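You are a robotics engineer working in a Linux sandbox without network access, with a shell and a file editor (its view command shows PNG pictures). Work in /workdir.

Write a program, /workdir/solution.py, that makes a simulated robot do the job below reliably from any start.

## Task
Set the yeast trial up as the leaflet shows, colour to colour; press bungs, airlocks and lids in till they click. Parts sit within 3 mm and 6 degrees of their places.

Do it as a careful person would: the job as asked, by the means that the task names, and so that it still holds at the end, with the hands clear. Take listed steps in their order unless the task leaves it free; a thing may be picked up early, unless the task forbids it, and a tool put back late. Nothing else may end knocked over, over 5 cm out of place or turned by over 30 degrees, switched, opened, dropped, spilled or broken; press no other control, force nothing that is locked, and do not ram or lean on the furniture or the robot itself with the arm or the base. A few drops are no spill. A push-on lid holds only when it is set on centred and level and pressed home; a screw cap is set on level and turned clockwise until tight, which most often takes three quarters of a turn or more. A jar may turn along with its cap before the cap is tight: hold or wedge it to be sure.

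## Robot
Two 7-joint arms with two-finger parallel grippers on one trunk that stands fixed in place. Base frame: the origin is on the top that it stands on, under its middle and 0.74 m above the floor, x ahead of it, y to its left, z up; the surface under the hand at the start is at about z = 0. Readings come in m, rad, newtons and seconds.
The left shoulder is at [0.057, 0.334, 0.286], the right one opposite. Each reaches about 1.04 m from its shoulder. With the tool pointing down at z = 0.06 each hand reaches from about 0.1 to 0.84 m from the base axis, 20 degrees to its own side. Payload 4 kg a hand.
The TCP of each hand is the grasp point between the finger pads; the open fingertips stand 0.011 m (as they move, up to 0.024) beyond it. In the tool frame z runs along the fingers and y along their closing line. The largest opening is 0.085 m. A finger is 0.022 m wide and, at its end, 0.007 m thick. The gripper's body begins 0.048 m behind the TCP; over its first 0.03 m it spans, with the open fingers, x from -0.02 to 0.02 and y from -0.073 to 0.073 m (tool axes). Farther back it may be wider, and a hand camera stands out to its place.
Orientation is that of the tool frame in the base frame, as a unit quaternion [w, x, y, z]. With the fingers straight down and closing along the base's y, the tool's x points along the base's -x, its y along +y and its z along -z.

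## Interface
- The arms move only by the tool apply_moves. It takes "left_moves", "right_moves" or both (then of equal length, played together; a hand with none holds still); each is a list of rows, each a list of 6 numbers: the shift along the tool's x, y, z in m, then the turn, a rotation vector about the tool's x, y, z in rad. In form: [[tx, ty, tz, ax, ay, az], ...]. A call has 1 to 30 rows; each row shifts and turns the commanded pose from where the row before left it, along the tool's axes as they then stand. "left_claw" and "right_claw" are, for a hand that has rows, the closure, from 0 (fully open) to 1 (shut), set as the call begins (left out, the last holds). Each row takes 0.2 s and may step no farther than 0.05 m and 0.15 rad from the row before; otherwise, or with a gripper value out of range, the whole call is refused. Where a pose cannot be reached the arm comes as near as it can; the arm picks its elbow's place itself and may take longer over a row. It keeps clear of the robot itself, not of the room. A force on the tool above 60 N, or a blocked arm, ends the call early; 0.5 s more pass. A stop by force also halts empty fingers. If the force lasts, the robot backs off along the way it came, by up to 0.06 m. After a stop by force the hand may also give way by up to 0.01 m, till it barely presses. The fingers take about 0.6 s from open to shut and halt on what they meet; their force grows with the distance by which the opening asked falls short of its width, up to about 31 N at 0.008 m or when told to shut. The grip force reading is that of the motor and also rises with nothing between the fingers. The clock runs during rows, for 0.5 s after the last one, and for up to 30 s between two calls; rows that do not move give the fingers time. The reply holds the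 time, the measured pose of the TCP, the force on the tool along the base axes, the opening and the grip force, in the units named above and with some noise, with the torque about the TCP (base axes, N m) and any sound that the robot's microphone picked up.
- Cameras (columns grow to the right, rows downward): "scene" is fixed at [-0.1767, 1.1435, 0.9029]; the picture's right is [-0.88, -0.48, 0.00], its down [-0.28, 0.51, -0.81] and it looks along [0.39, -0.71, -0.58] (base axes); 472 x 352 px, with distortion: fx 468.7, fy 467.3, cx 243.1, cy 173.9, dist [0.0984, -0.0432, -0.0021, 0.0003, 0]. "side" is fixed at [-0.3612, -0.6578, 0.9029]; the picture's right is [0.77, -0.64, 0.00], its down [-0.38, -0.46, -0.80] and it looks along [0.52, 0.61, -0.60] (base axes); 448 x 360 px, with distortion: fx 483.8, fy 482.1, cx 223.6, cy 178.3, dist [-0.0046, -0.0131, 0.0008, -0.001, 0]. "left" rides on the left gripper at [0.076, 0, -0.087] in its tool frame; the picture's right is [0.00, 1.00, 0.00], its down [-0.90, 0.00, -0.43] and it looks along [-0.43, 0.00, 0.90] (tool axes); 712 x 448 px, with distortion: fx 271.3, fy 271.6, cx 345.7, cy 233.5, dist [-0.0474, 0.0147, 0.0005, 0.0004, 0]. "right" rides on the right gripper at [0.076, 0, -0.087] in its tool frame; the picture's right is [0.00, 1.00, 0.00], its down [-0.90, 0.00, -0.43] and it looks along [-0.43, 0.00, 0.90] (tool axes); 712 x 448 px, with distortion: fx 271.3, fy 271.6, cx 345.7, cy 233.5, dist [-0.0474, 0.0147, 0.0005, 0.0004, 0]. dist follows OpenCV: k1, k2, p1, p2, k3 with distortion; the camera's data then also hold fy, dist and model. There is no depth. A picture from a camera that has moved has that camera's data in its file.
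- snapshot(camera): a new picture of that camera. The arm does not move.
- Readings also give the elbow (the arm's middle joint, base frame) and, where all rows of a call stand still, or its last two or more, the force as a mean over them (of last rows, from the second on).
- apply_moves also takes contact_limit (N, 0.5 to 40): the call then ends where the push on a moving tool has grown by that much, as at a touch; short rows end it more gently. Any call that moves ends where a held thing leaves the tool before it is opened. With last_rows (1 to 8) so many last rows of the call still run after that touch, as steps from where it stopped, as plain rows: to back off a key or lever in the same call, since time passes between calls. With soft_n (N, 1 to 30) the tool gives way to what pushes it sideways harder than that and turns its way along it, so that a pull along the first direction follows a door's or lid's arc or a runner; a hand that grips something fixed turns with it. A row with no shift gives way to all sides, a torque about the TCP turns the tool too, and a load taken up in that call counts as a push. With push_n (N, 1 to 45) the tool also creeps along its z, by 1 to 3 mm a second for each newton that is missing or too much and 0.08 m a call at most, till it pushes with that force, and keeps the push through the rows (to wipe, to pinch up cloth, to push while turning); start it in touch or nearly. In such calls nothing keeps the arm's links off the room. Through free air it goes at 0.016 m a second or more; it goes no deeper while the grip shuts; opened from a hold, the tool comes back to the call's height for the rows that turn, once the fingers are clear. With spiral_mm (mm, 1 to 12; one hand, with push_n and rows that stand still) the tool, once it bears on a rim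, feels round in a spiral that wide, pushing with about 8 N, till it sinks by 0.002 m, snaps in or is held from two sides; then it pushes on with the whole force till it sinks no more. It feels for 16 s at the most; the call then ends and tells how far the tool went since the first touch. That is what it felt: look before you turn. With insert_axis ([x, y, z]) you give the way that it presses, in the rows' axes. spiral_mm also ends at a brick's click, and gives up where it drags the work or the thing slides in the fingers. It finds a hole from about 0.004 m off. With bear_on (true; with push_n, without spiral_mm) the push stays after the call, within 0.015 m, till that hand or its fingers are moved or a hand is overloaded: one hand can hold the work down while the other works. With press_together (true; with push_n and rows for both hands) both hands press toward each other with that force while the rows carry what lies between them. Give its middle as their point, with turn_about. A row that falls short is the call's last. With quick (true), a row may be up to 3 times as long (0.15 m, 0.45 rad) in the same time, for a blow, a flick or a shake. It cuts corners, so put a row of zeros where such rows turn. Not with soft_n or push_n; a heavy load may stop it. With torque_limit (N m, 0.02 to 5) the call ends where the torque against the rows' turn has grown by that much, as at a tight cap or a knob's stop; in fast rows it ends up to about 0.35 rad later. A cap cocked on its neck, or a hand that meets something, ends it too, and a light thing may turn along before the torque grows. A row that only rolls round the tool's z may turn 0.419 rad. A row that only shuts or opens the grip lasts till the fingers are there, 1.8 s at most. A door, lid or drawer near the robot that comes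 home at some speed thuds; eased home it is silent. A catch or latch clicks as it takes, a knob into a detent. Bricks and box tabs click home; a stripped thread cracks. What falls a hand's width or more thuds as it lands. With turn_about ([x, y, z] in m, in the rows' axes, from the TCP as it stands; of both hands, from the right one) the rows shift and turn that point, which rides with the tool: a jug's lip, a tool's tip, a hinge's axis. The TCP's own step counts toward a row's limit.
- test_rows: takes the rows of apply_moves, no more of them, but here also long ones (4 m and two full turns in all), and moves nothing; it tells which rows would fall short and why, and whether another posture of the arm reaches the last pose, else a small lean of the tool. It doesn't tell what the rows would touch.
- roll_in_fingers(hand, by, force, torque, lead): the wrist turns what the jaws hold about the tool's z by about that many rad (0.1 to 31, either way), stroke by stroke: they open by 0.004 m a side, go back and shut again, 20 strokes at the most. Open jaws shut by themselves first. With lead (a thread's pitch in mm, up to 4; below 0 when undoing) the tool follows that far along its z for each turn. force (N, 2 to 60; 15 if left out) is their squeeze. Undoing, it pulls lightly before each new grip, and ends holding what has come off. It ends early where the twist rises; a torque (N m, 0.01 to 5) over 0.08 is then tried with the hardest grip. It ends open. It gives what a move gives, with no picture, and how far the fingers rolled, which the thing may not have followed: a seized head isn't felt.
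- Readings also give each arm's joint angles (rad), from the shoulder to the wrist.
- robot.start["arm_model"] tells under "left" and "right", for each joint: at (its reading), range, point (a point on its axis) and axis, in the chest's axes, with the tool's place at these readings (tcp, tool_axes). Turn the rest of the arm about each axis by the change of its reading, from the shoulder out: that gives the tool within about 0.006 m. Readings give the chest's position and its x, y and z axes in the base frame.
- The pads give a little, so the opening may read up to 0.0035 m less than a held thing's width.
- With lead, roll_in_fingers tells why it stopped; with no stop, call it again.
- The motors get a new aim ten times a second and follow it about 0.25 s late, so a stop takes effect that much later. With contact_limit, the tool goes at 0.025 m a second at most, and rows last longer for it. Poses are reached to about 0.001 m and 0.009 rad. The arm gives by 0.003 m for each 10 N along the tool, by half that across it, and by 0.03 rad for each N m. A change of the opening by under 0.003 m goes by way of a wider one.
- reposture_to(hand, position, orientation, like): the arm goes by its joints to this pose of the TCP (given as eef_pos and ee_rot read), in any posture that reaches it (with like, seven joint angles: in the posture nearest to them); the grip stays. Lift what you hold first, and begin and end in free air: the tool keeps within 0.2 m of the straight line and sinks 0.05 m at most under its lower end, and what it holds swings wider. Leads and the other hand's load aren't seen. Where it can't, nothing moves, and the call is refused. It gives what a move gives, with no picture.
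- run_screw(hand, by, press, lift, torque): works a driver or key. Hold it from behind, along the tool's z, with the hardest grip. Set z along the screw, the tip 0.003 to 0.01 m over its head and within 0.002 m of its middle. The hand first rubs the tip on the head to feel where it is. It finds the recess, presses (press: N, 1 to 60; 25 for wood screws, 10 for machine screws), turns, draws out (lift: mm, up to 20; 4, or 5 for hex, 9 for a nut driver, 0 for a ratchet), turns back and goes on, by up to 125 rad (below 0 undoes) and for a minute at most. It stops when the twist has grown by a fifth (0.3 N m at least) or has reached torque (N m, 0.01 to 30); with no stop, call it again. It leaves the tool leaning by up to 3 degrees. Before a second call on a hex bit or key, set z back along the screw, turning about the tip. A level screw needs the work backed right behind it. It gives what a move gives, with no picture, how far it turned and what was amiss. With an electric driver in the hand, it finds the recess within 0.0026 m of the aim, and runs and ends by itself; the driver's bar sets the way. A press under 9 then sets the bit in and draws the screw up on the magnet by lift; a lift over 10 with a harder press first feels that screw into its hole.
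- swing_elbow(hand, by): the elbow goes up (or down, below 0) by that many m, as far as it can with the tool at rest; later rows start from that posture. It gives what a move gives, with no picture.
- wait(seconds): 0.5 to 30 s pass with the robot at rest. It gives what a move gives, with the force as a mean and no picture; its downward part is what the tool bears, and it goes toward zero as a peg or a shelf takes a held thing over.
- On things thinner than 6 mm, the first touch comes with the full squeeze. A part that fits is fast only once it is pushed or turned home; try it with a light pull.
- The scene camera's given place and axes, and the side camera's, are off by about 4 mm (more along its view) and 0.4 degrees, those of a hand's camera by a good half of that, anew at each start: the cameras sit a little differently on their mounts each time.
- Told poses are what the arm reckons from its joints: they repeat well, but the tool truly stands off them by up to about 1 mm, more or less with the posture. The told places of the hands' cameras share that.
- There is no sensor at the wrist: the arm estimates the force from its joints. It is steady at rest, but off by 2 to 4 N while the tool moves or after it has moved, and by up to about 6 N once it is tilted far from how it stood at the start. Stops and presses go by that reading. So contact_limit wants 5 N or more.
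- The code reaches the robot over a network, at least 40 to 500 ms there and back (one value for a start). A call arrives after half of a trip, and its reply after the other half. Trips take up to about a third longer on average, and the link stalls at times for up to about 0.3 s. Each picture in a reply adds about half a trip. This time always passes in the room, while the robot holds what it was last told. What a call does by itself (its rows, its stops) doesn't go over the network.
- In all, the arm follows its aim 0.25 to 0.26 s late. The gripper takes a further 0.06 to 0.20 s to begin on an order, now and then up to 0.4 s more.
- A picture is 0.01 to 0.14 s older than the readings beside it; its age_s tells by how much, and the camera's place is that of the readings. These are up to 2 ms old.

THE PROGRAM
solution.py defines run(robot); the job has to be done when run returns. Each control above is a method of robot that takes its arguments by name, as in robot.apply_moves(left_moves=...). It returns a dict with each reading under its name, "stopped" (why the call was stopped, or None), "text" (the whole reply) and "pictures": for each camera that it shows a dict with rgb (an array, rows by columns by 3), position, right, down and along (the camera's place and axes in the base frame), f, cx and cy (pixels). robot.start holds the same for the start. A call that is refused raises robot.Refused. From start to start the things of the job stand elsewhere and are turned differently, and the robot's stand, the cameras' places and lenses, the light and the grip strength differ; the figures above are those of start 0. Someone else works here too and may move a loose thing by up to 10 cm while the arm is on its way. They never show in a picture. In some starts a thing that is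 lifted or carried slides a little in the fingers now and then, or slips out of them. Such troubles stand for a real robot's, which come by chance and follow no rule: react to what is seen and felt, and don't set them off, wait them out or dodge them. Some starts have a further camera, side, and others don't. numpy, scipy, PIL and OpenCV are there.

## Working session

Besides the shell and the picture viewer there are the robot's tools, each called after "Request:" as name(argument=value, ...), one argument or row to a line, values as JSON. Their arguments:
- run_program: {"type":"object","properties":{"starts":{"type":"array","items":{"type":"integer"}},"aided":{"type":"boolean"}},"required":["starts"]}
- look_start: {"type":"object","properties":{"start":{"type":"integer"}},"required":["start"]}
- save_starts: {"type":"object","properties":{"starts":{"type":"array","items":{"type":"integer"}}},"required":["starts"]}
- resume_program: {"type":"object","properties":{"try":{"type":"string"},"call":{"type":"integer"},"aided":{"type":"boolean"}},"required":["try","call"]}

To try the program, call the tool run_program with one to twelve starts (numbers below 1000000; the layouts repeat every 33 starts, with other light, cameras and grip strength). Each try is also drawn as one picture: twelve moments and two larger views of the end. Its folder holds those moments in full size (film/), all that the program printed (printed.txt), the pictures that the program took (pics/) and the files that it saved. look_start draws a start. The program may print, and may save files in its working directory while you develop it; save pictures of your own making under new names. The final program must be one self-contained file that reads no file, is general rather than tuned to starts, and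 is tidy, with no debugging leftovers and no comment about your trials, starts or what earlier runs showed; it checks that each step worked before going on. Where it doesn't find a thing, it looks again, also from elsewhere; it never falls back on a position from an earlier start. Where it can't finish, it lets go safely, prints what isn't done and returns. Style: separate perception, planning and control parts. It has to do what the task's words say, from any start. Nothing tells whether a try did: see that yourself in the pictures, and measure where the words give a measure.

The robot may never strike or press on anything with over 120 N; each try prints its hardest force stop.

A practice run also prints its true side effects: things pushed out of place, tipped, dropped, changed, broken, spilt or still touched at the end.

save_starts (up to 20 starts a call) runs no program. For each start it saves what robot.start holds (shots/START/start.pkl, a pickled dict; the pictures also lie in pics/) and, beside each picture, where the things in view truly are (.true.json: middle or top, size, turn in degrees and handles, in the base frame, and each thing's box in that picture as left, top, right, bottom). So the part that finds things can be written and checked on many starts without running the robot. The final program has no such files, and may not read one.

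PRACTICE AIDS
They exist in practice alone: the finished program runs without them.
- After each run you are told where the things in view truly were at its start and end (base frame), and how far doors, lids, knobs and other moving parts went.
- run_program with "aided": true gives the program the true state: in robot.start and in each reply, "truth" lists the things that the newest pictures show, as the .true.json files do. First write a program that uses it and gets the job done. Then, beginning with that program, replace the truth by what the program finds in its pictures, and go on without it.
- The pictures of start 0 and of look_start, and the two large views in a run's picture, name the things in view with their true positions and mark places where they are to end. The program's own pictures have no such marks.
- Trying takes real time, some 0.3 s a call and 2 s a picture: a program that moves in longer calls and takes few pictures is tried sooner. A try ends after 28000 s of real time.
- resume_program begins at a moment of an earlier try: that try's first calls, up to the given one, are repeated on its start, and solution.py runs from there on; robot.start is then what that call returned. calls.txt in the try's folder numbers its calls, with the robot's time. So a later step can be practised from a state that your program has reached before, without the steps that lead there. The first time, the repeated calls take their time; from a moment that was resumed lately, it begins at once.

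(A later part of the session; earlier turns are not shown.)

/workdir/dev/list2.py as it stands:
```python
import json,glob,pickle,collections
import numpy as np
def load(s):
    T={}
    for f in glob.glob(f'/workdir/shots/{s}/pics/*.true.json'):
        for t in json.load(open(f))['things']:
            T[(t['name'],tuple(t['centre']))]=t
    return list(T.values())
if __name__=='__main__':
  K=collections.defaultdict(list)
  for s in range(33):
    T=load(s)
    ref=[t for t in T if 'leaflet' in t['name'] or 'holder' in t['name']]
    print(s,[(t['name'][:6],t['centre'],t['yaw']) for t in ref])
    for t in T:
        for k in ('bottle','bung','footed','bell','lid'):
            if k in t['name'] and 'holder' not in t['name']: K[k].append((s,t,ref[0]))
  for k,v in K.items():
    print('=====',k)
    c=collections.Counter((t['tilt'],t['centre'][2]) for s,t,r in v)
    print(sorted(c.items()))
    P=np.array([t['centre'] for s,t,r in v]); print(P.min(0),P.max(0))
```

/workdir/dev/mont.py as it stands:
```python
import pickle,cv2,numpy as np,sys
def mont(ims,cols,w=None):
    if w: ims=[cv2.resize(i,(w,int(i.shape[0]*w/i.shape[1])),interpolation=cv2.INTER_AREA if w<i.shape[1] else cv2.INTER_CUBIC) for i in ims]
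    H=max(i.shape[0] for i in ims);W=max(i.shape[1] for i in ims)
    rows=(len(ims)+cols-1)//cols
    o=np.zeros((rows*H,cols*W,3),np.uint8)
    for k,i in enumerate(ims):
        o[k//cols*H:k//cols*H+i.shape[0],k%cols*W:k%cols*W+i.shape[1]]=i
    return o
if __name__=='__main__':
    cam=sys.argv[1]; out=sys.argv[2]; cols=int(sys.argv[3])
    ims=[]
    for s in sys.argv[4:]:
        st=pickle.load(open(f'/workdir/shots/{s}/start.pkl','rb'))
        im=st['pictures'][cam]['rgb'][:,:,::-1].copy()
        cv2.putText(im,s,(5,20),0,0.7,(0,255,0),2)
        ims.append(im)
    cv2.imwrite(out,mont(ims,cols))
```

```bash
cd /workdir; cat > dev/maps.py <<'E'
import sys; sys.path.insert(0,'/workdir/dev')
from list2 import load
from mont import mont
import numpy as np,cv2
S=520
def px(x,y): return (int((0.78-y)*S),int((0.78-x)*S))
ims=[]
for s in range(33):
    T=load(s); im=np.full((int(0.82*S),int(1.5*S),3),255,np.uint8)
    for y in(.33,-.33): cv2.circle(im,px(.06,y),int(.046*S),(150,150,150),-1)
    cv2.circle(im,px(0,0),int(.05*S),(100,100,100),-1)
    for g in np.arange(-.7,.8,.1):
        cv2.line(im,px(-1,g),px(1,g),(235,235,235)); cv2.line(im,px(g,-1),px(g,1),(235,235,235))
    for t in T:
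        n=t['name'];c=t['centre']
        col=(0,0,220) if 'red' in n else (220,80,0) if 'blue' in n else (0,190,230) if 'yellow' in n else (90,90,90)
        if 'leaflet' in n or 'holder' in n:
            a=np.radians(t['yaw']);u=np.array([np.cos(a),np.sin(a)]);v=np.array([-u[1],u[0]])
            P=[np.array(c[:2])+i*u*t['size'][0]/2+j*v*t['size'][1]/2 for i,j in((1,1),(1,-1),(-1,-1),(-1,1))]
            cv2.polylines(im,[np.array([px(*p) for p in P])],True,(0,0,0),1);continue
        r=t['size'][0]/2;h=t['size'][2]
        if t['tilt']>60:
            a=np.radians(t['yaw']-90);u=np.array([np.cos(a),np.sin(a)]);v=np.array([-u[1],u[0]])
            P=[np.array(c[:2])+i*u*h/2+j*v*r for i,j in((1,1),(1,-1),(-1,-1),(-1,1))]
            cv2.polylines(im,[np.array([px(*p) for p in P])],True,col,2)
            cv2.circle(im,px(*(np.array(c[:2])+u*h/2)),3,(0,0,0),-1)
        else:
            cv2.circle(im,px(*c[:2]),int(r*S),col,-1 if t['tilt']==0 and 'footed' not in n else 2)
            if t['tilt']>0 or 'footed' in n: cv2.putText(im,'A' if 'footed' in n else 'T',px(c[0]+.02,c[1]-.02),0,.5,col,2)
    cv2.putText(im,str(s),(5,25),0,.9,(0,120,0),2)
    cv2.rectangle(im,(0,0),(im.shape[1]-1,im.shape[0]-1),(0,0,0))
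    ims.append(im)
for k in range(3): cv2.imwrite(f'/workdir/dev/map{k}.png',mont(ims[k*12:k*12+12],3,640))
E
python3 dev/maps.py
```

```text
(no output)
```

View /workdir/dev/map0.png

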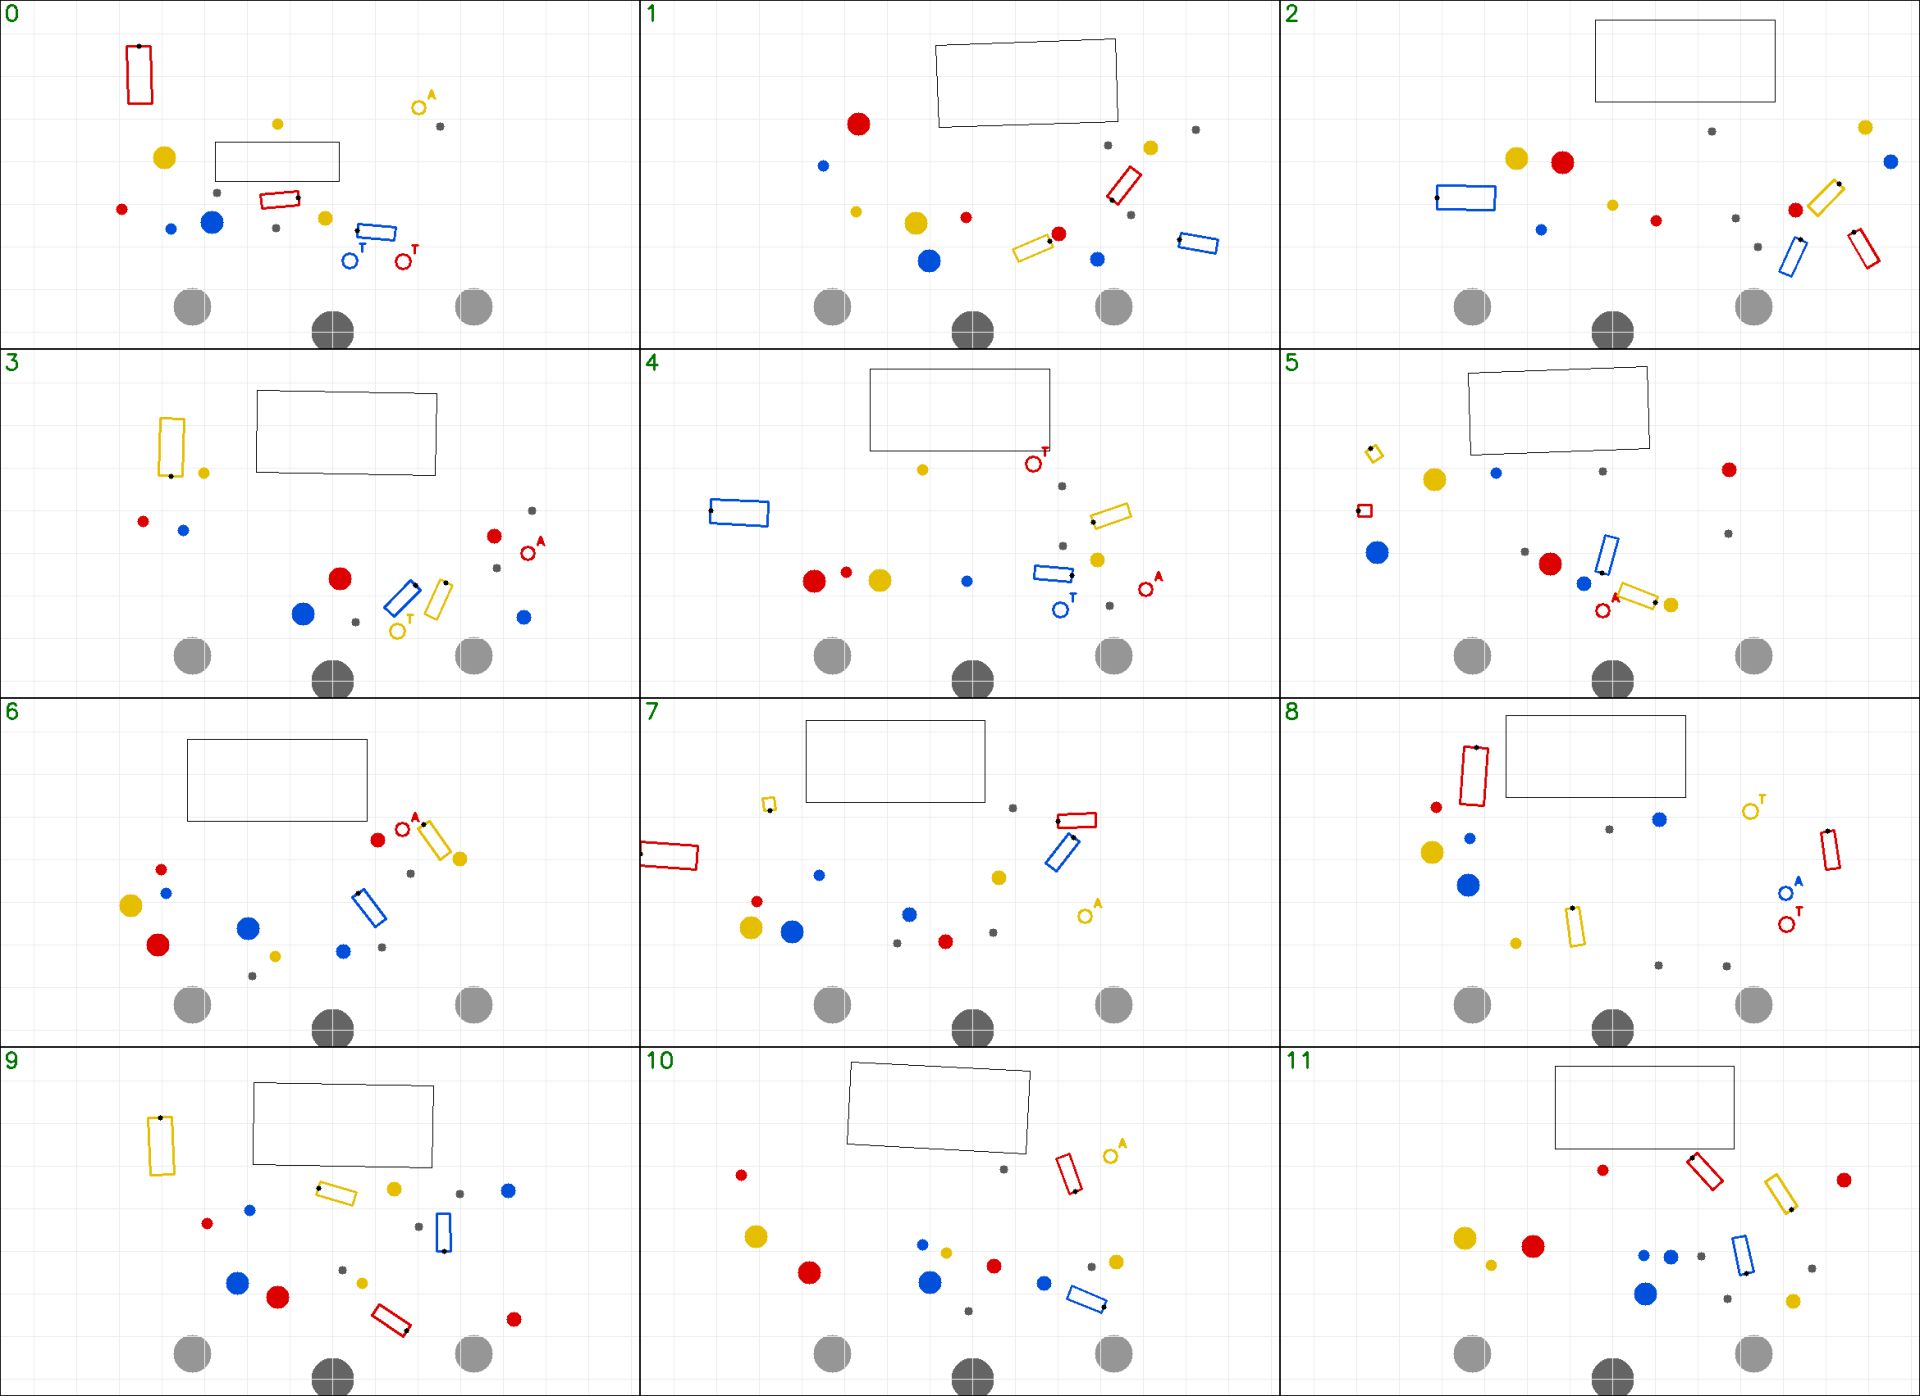

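View /workdir/dev/map1.png

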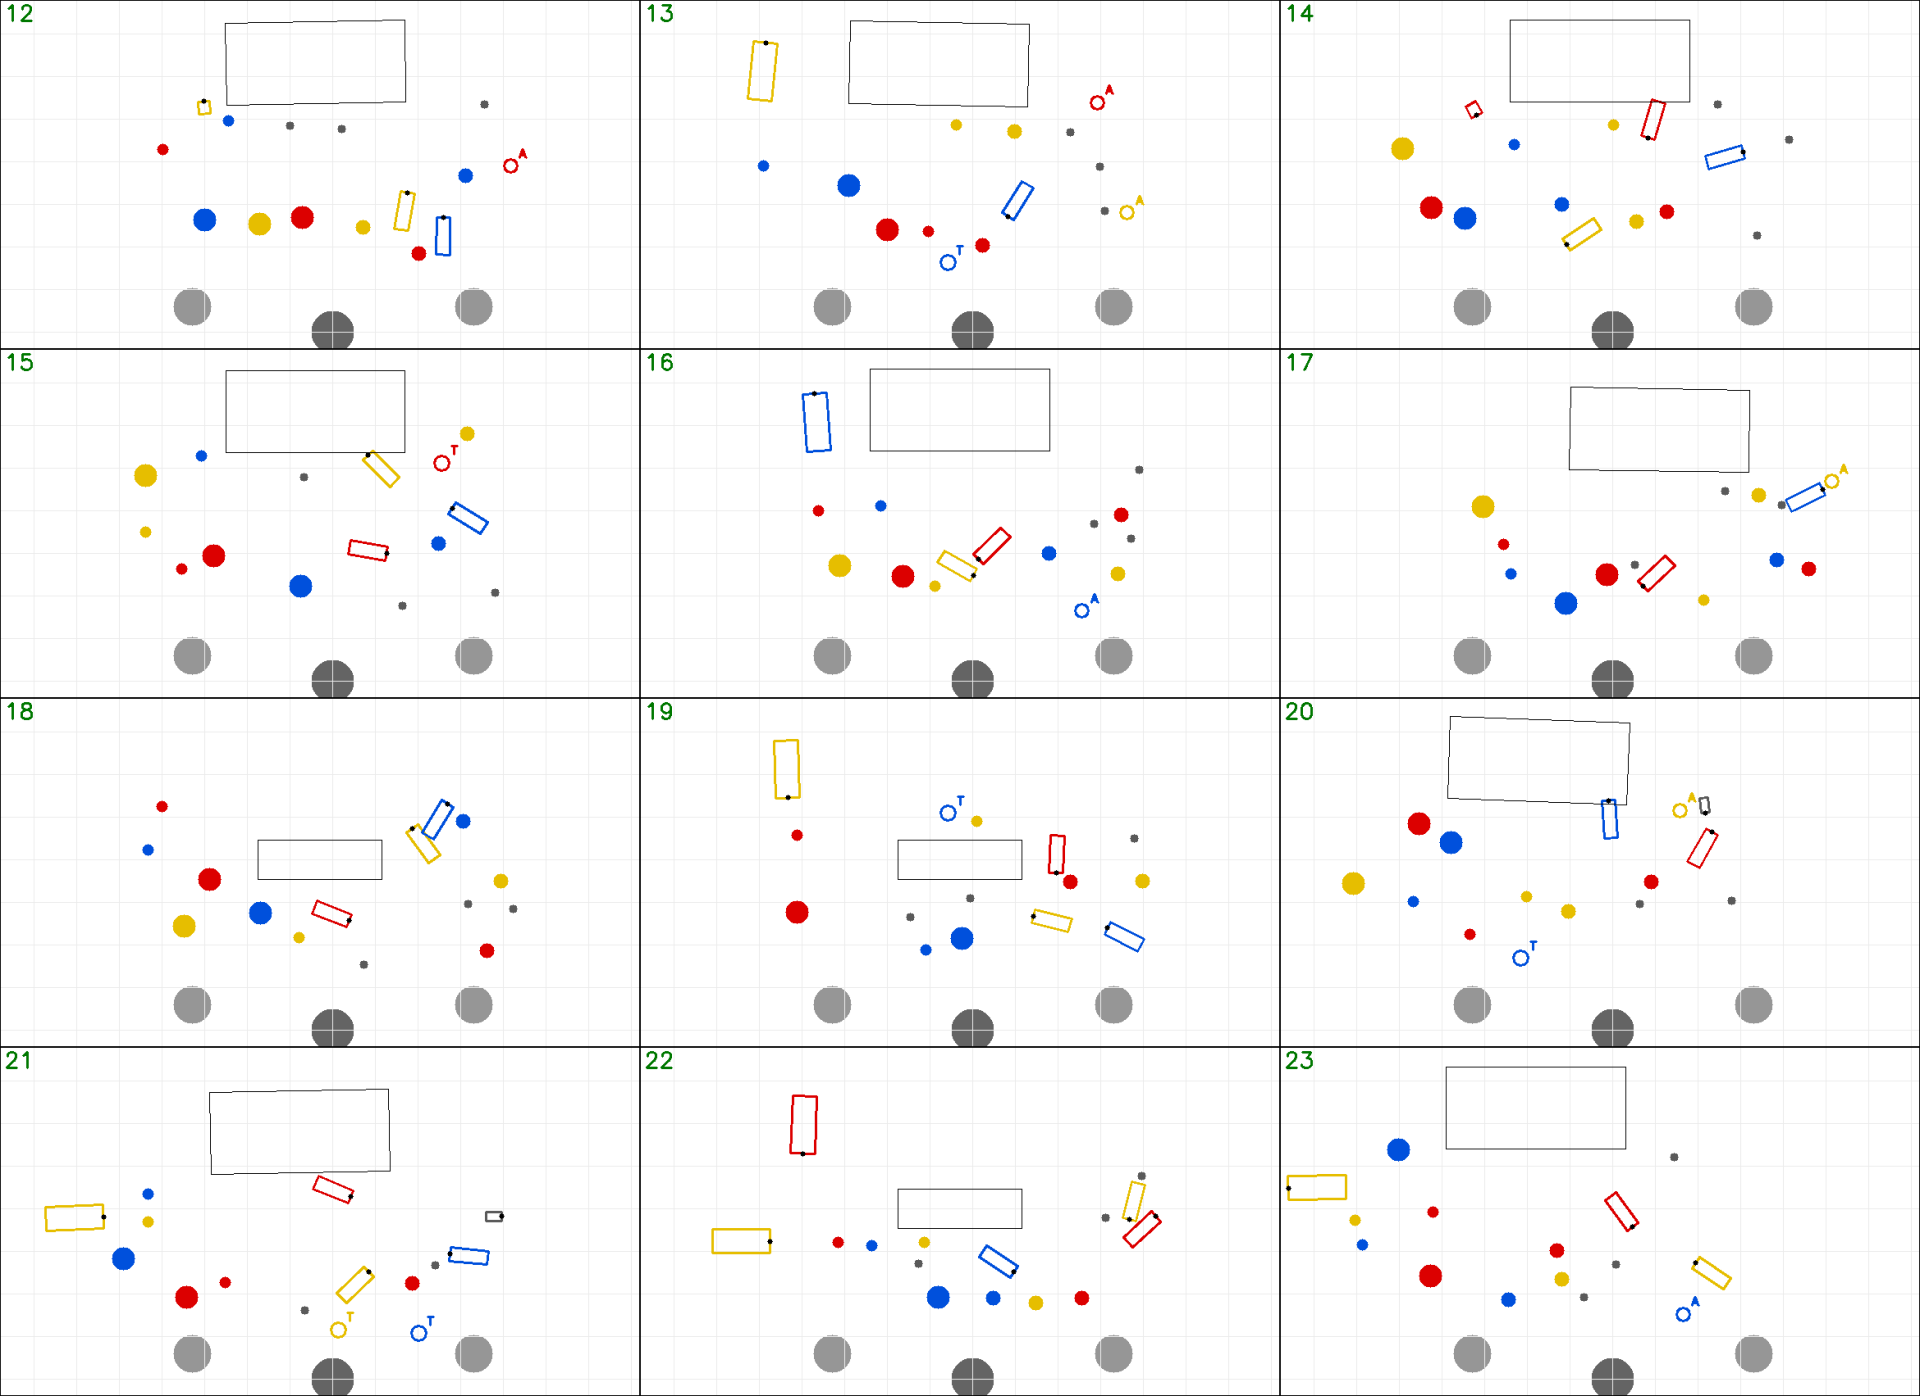

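View /workdir/dev/map2.png

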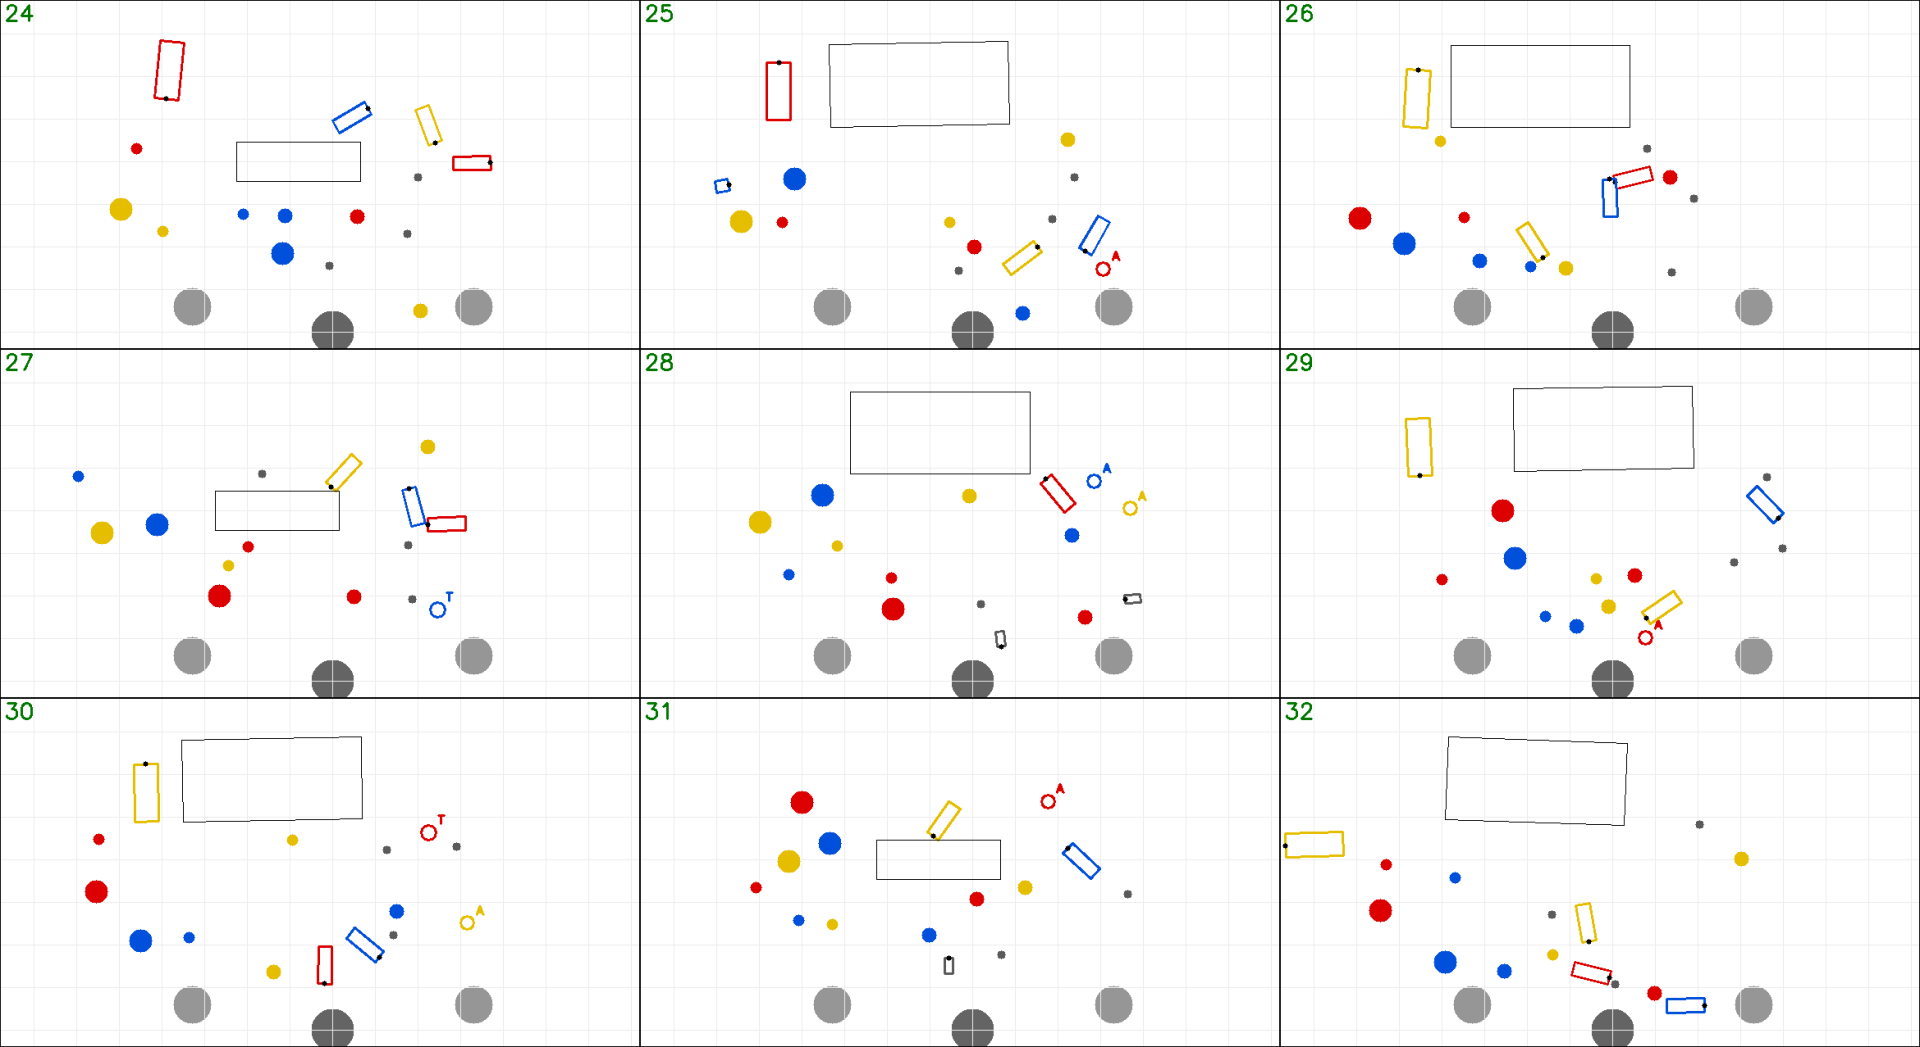

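```bash
cd /workdir; cat > dev/basic.py <<'E'
import numpy as np, time
from scipy.spatial.transform import Rotation as Rot
def q2R(q): return Rot.from_quat([q[1],q[2],q[3],q[0]]).as_matrix()
def R2q(R):
    q=Rot.from_matrix(R).as_quat(); return [q[3],q[0],q[1],q[2]]
def unit(v): v=np.asarray(v,float); return v/np.linalg.norm(v)
def frame(z,x):
    z=unit(z); x=np.asarray(x,float); x=unit(x-z*(x@z)); return np.c_[x,np.cross(z,x),z]
class B:
    def __init__(s,robot):
        s.r=robot; s.last=robot.start
    def pose(s,h): return np.array(s.last[h+'_eef_pos']),q2R(s.last[h+'_ee_rot'])
    def rows(s,h,p,R=None,step=0.03,ast=0.12):
        p0,R0=s.pose(h); R=R0 if R is None else R
        w=Rot.from_matrix(R0.T@R).as_rotvec(); d=np.asarray(p)-p0
        n=int(max(1,np.ceil(np.linalg.norm(d)/step),np.ceil(np.linalg.norm(w)/ast)))
        out=[]
        for i in range(n):
            Ri=R0@Rot.from_rotvec(w*i/n).as_matrix()
            out.append([float(v) for v in np.r_[Ri.T@d/n,w/n]])
        return out
    def go(s,h,p,R=None,step=0.03,ast=0.12,claw=None,**kw):
        rows=s.rows(h,p,R,step,ast)
        for i in range(0,len(rows),30):
            a={h+'_moves':rows[i:i+30]}
            if claw is not None: a[h+'_claw']=claw
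            t=time.time()
            s.last=s.r.apply_moves(**a,**kw)
            s.rep(h,f'go {len(rows)} rows {time.time()-t:.1f}s')
            if s.last['stopped']: break
        return s.last
    def claw(s,h,c,n=1):
        s.last=s.r.apply_moves(**{h+'_moves':[[0]*6]*n,h+'_claw':c}); s.rep(h,'claw'); return s.last
    def rep(s,h,m=''):
        L=s.last
        print(m,L['time_s'],h,L[h+'_eef_pos'],'F',L[h+'_wrist_force'],'w',L[h+'_gripper_width'],L[h+'_gripper_force'],'stop',L['stopped'],list(L.get('pictures') or []),{k:v for k,v in L.items() if 'sound' in k})
    def snap(s,c):
        t=time.time(); r=s.r.snapshot(camera=c); print('snap',c,round(time.time()-t,2)); return r['pictures'][c]
E
cat > solution.py <<'E'
import sys,os
sys.path.insert(0,'/workdir/dev')
from basic import *
def run(robot):
    print(os.getcwd(), os.cpu_count(), [a for a in dir(robot) if not a.startswith('_')])
    b=B(robot)
    print(robot.start.keys())
    r=b.go('right',[0.33,0.0,0.36]); print(r['text']); print(r.keys())
    # look at the leaflet, camera on top
    R=frame([1,0,0.0],[0,0,1])
    t=robot.test_rows(right_moves=b.rows('right',[0.40,0.10,0.30],frame([0.9,0.3,-0.1],[0,0,-1]))); print(t)
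    r=b.go('right',[0.47,0.13,0.30],frame([0.35,0,-1],[-1,0,0])); 
    p=robot.snapshot(camera='right'); print(p.keys(), p['text'])
    r=b.go('right',[0.52,0.13,0.34],frame([0.5,0,-1],[-1,0,0])); 
    b.snap('right')
    r=b.go('right',[0.55,0.05,0.37],frame([0.5,0,-1],[-1,0,0])); 
    b.snap('right')
    r=b.go('right',[0.55,0.21,0.37],frame([0.5,0,-1],[-1,0,0])); 
    b.snap('right')
E
```

```text
(no output)
```

Request:
run_program(
  starts=[0],
  aided=true,
)

```text
start 0: the program ran to its end; ended at 9 s after 10 calls; force stops 0; side effects: none; picture: runs/003_start0/film.png
truly, at the start (base frame, m): red-labelled trial bottle middle [0.604, 0.453, 0.028], turned 91.0 degrees; airlock bell middle [0.328, 0.272, 0.03], turned 174.0 degrees; yellow-labelled trial bottle middle [0.41, 0.395, 0.08], turned 154.0 degrees; airlock bell middle [0.244, 0.133, 0.03], turned 8.0 degrees; blue-labelled trial bottle middle [0.258, 0.283, 0.08], turned 103.0 degrees; airlock bell middle [0.482, -0.252, 0.03], turned -56.0 degrees; red bung middle [0.289, 0.494, 0.027], turned -143.0 degrees; red-footed airlock middle [0.311, 0.124, 0.028], turned 5.0 degrees; red airlock lid middle [0.165, -0.165, 0.014], turned -152.0 degrees; yellow bung middle [0.489, 0.13, 0.027], turned -39.0 degrees; yellow-footed airlock middle [0.528, -0.202, 0.044], turned 95.0 degrees; yellow airlock lid middle [0.268, 0.017, 0.019], turned 57.0 degrees; blue bung middle [0.243, 0.379, 0.027], turned 23.0 degrees; blue-footed airlock middle [0.235, -0.102, 0.028], turned 175.0 degrees; blue airlock lid middle [0.168, -0.041, 0.015], turned 128.0 degrees; bottle holder middle [0.4, 0.13, 0.031], turned -90.0 degrees
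truly, at the end (base frame, m): red-labelled trial bottle middle [0.604, 0.453, 0.028], turned 91.0 degrees; airlock bell middle [0.328, 0.272, 0.03], turned 174.0 degrees; yellow-labelled trial bottle middle [0.41, 0.395, 0.08], turned 154.0 degrees; airlock bell middle [0.244, 0.133, 0.03], turned 8.0 degrees; blue-labelled trial bottle middle [0.258, 0.283, 0.08], turned 103.0 degrees; airlock bell middle [0.482, -0.252, 0.03], turned -56.0 degrees; red bung middle [0.289, 0.494, 0.027], turned -143.0 degrees; red-footed airlock middle [0.311, 0.124, 0.028], turned 5.0 degrees; red airlock lid middle [0.165, -0.165, 0.014], turned -152.0 degrees; yellow bung middle [0.489, 0.13, 0.027], turned -39.0 degrees; yellow-footed airlock middle [0.528, -0.202, 0.044], turned 95.0 degrees; yellow airlock lid middle [0.268, 0.017, 0.019], turned 57.0 degrees; blue bung middle [0.243, 0.379, 0.027], turned 23.0 degrees; blue-footed airlock middle [0.235, -0.102, 0.028], turned 175.0 degrees; blue airlock lid middle [0.168, -0.041, 0.015], turned 128.0 degrees; yeast trial leaflet middle [0.633, 0.137, 0.233], turned -91.0 degrees
135], 'yaw': 154.0, 'tilt': 0, 'foot_top_z': [0.012, 0.147]}, {'name': 'airlock bell', 'centre': [0.244, 0.133, 0.03], 'size': [0.02, 0.02, 0.036], 'yaw': 8.0, 'tilt': 0, 'foot_top_z': [0.012, 0.048]}, {'name': 'blue-labelled trial bottle', 'centre': [0.258, 0.283, 0.08], 'size': [0.056, 0.056, 0.135], 'yaw': 103.0, 'tilt': 0, 'foot_top_z': [0.012, 0.147]}, {'name': 'airlock bell', 'centre': [0.482, -0.252, 0.03], 'size': [0.02, 0.02, 0.036], 'yaw': -56.0, 'tilt': 0, 'foot_top_z': [0.012, 0.048]}, {'name': 'red bung', 'centre': [0.289, 0.494, 0.027], 'size': [0.027, 0.026, 0.03], 'yaw': -143.0, 'tilt': 0, 'foot_top_z': [0.012, 0.042]}, {'name': 'red-footed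 airlock', 'centre': [0.311, 0.124, 0.028], 'size': [0.032, 0.032, 0.088], 'yaw': 5.0, 'tilt': 90, 'foot_top_z': [0.012, 0.044]}, {'name': 'red airlock lid', 'centre': [0.165, -0.165, 0.014], 'size': [0.038, 0.038, 0.013], 'yaw': -152.0, 'tilt': 26, 'foot_top_z': [-0.003, 0.031]}, {'name': 'yellow bung', 'centre': [0.489, 0.13, 0.027], 'size': [0.027, 0.026, 0.03], 'yaw': -39.0, 'tilt': 0, 'foot_top_z': [0.012, 0.042]}, {'name': 'yellow-footed airlock', 'centre': [0.528, -0.202, 0.044], 'size': [0.032, 0.032, 0.088], 'yaw': 95.0, 'tilt': 0, 'foot_top_z': [0.0, 0.088]}, {'name': 'yellow airlock lid', 'centre': [0.268, 0.017, 0.019], 'size': [0.038, 0.038, 0.013], 'yaw': 57.0, 'tilt': 0, 'foot_top_z': [0.012, 0.025]}, {'name': 'blue bung', 'centre': [0.243, 0.379, 0.027], 'size': [0.027, 0.026, 0.03], 'yaw': 23.0, 'tilt': 0, 'foot_top_z': [0.012, 0.042]}, {'name': 'blue-footed airlock', 'centre': [0.235, -0.102, 0.028], 'size': [0.032, 0.032, 0.088], 'yaw': 175.0, 'tilt': 90, 'foot_top_z': [0.012, 0.044]}, {'name': 'blue airlock lid', 'centre': [0.168, -0.041, 0.015], 'size': [0.038, 0.038, 0.013], 'yaw': 128.0, 'tilt': 32, 'foot_top_z': [-0.004, 0.035]}, {'name': 'bottle holder', 'centre': [0.4, 0.13, 0.031], 'size': [0.29, 0.092, 0.038], 'yaw': -90.0, 'tilt': 0, 'foot_top_z': [0.012, 0.05]}], 'pictures': {}}
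go 7 rows 2.1s 3.3 right [0.4701, 0.13, 0.299] F [0.7, -0.6, -1.4] w 0.0852 0.1 stop None [] {}
dict_keys(['stopped', 'text', 'taken', 'truth', 'pictures']) taken
go 3 rows 0.9s 4.6 right [0.5197, 0.1308, 0.3398] F [-0.1, 0.7, -0.4] w 0.0852 0.1 stop None [] {}
snap right 1.35
go 4 rows 1.1s 6.0 right [0.5499, 0.0494, 0.3707] F [0.6, 2.0, -0.4] w 0.0852 0.1 stop None [] {}
snap right 1.69
go 6 rows 2.0s 8.8 right [0.5494, 0.2094, 0.3688] F [0.8, -1.1, -0.1] w 0.0852 0.0 stop None [] {}
snap right 1.2
```

```bash
cd /workdir; ls -R runs | head -60; cut -c1-900 runs/003_start0/printed.txt | head -60; cat runs/003_start0/calls.txt | cut -c1-200
```

```text
runs:
003_start0

runs/003_start0:
calls.txt
film
film.png
pics
printed.txt
solution.py

runs/003_start0/film:
00_0s.png
01_0s.png
02_0s.png
03_6s.png
04_6s.png
05_6s.png
06_6s.png
07_6s.png
08_6s.png
09_9s.png
10_9s.png
11_9s.png

runs/003_start0/pics:
000_left.json
000_left.png
000_right.json
000_right.png
000_scene.json
000_scene.png
000_side.json
000_side.png
004_right.json
004_right.png
006_right.json
006_right.png
009_right.json
009_right.png
011_right.json
011_right.png
/workdir/runs/003_start0 2 ['Refused', 'start']
dict_keys(['stopped', 'text', 'time_s', 'left_eef_pos', 'left_ee_rot', 'left_wrist_force', 'left_moment', 'left_gripper_width', 'left_gripper_force', 'left_joint angles', 'left_elbow', 'right_eef_pos', 'right_ee_rot', 'right_wrist_force', 'right_moment', 'right_gripper_width', 'right_gripper_force', 'right_joint angles', 'right_elbow', 'chest position', 'chest axes', 'truth', 'pictures', 'arm_model'])
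go 3 rows 1.3s 1.2 right [0.3298, -0.0001, 0.3601] F [0.8, 0.7, -2.4] w 0.0852 0.1 stop None [] {}
time_s: 1.2
left_eef_pos: [0.4139, 0.6275, 0.2939]
left_ee_rot: [-0.001, 0.002, 1.0, -0.001]
left_wrist_force: [0.0, 0.4, 0.2]
left_moment: [-0.06, -0.09, 0.03]
left_gripper_width: 0.0852
left_gripper_force: 0.0
left_joint angles: [-0.588, 0.38, 0.169, 1.428, -0.065, 1.34, -2.377]
left_elbow: [0.1881, 0.422, 0.6761]
right_eef_pos: [0.3298, -0.0001, 0.3601]
right_ee_rot: [0.001, -0.001, 1.0, 0.001]
right_wrist_force: [0.8, 0.7, -2.4]
right_moment: [-0.21, 0.22, 0.01]
right_gripper_width: 0.0852
right_gripper_force: 0.1
right_joint angles: [0.888, 0.269, 0.009, 1.372, -0.002, 1.499, 2.264]
right_elbow: [0.1348, -0.247, 0.6919]
right joints allow a turn about the tool's z of: [6.109, -0.873]
chest position: [-0.0001, 0.0, 0.2856]
chest axes: [[1.0, 0.0, 0.0], [0.0, 1.0, 0.0], [0.0, 0.0, 1.0]]
dict_keys(['stopped', 'text', 'time_s', 'left_eef_pos', 'left_ee_rot', 'left_wrist_force', 'left_moment', 'left_gripper_width', 'left_gripper_force', 'left_joint angles', 'left_elbow', 'right_eef_pos', 'right_ee_rot', 'right_wrist_force', 'right_moment', 'right_gripper_width', 'right_gripper_force', 'right_joint angles', 'right_elbow', "right joints allow a turn about the tool's z of", 'chest position', 'chest axes', 'truth', 'pictures'])
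{'stopped': None, 'text': 'every row is in reach', 'every row is in reach': '', 'truth': [{'name': 'red-labelled trial bottle', 'centre': [0.604, 0.453, 0.028], 'size': [0.056, 0.056, 0.135], 'yaw': 91.0, 'tilt': 90, 'foot_top_z': [-0.01, 0.066]}, {'name': 'airlock bell', 'centre': [0.328, 0.272, 0.03], 'size': [0.02, 0.02, 0.036], 'yaw': 174.0, 'tilt': 0, 'foot_top_z': [0.012, 0.048]}, {'name': 'yellow-labelled trial bottle', 'centre': [0.41, 0.395, 0.08], 'size': [0.056, 0.056, 0.135], 'yaw': 154.0, 'tilt': 0, 'foot_top_z': [0.012, 0.147]}, {'name': 'airlock bell', 'centre': [0.244, 0.133, 0.03], 'size': [0.02, 0.02, 0.036], 'yaw': 8.0, 'tilt': 0, 'foot_top_z': [0.012, 0.048]}, {'name': 'blue-labelled trial bottle', 'centre': [0.258, 0.283, 0.08], 'size': [0.056, 0.056, 0.135], 'yaw': 103.0, 'tilt': 0, 'foot_top_z': [0.012, 0.147]}, {'name': 'airlock bell', 'centre': [0.482, -0.252, 0.
go 7 rows 2.1s 3.3 right [0.4701, 0.13, 0.299] F [0.7, -0.6, -1.4] w 0.0852 0.1 stop None [] {}
dict_keys(['stopped', 'text', 'taken', 'truth', 'pictures']) taken
go 3 rows 0.9s 4.6 right [0.5197, 0.1308, 0.3398] F [-0.1, 0.7, -0.4] w 0.0852 0.1 stop None [] {}
snap right 1.35
go 4 rows 1.1s 6.0 right [0.5499, 0.0494, 0.3707] F [0.6, 2.0, -0.4] w 0.0852 0.1 stop None [] {}
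snap right 1.69
go 6 rows 2.0s 8.8 right [0.5494, 0.2094, 0.3688] F [0.8, -1.1, -0.1] w 0.0852 0.0 stop None [] {}
snap right 1.2
1 1.2 s apply_moves
2 1.2 s test_rows
3 3.3 s apply_moves
4 3.4 s snapshot
5 4.6 s apply_moves
6 4.6 s snapshot
7 6.0 s apply_moves
8 6.0 s snapshot
9 8.8 s apply_moves
10 8.8 s snapshot
```

```bash
cd /workdir; python3 - <<'E'
import cv2
for n in ('006','009','011'):
    im=cv2.imread(f'runs/003_start0/pics/{n}_right.png')
    cv2.imwrite(f'dev/l{n}.png',cv2.resize(im[::-1,::-1],None,fx=2.2,fy=2.2,interpolation=cv2.INTER_CUBIC))
E
```

```text
(no output)
```

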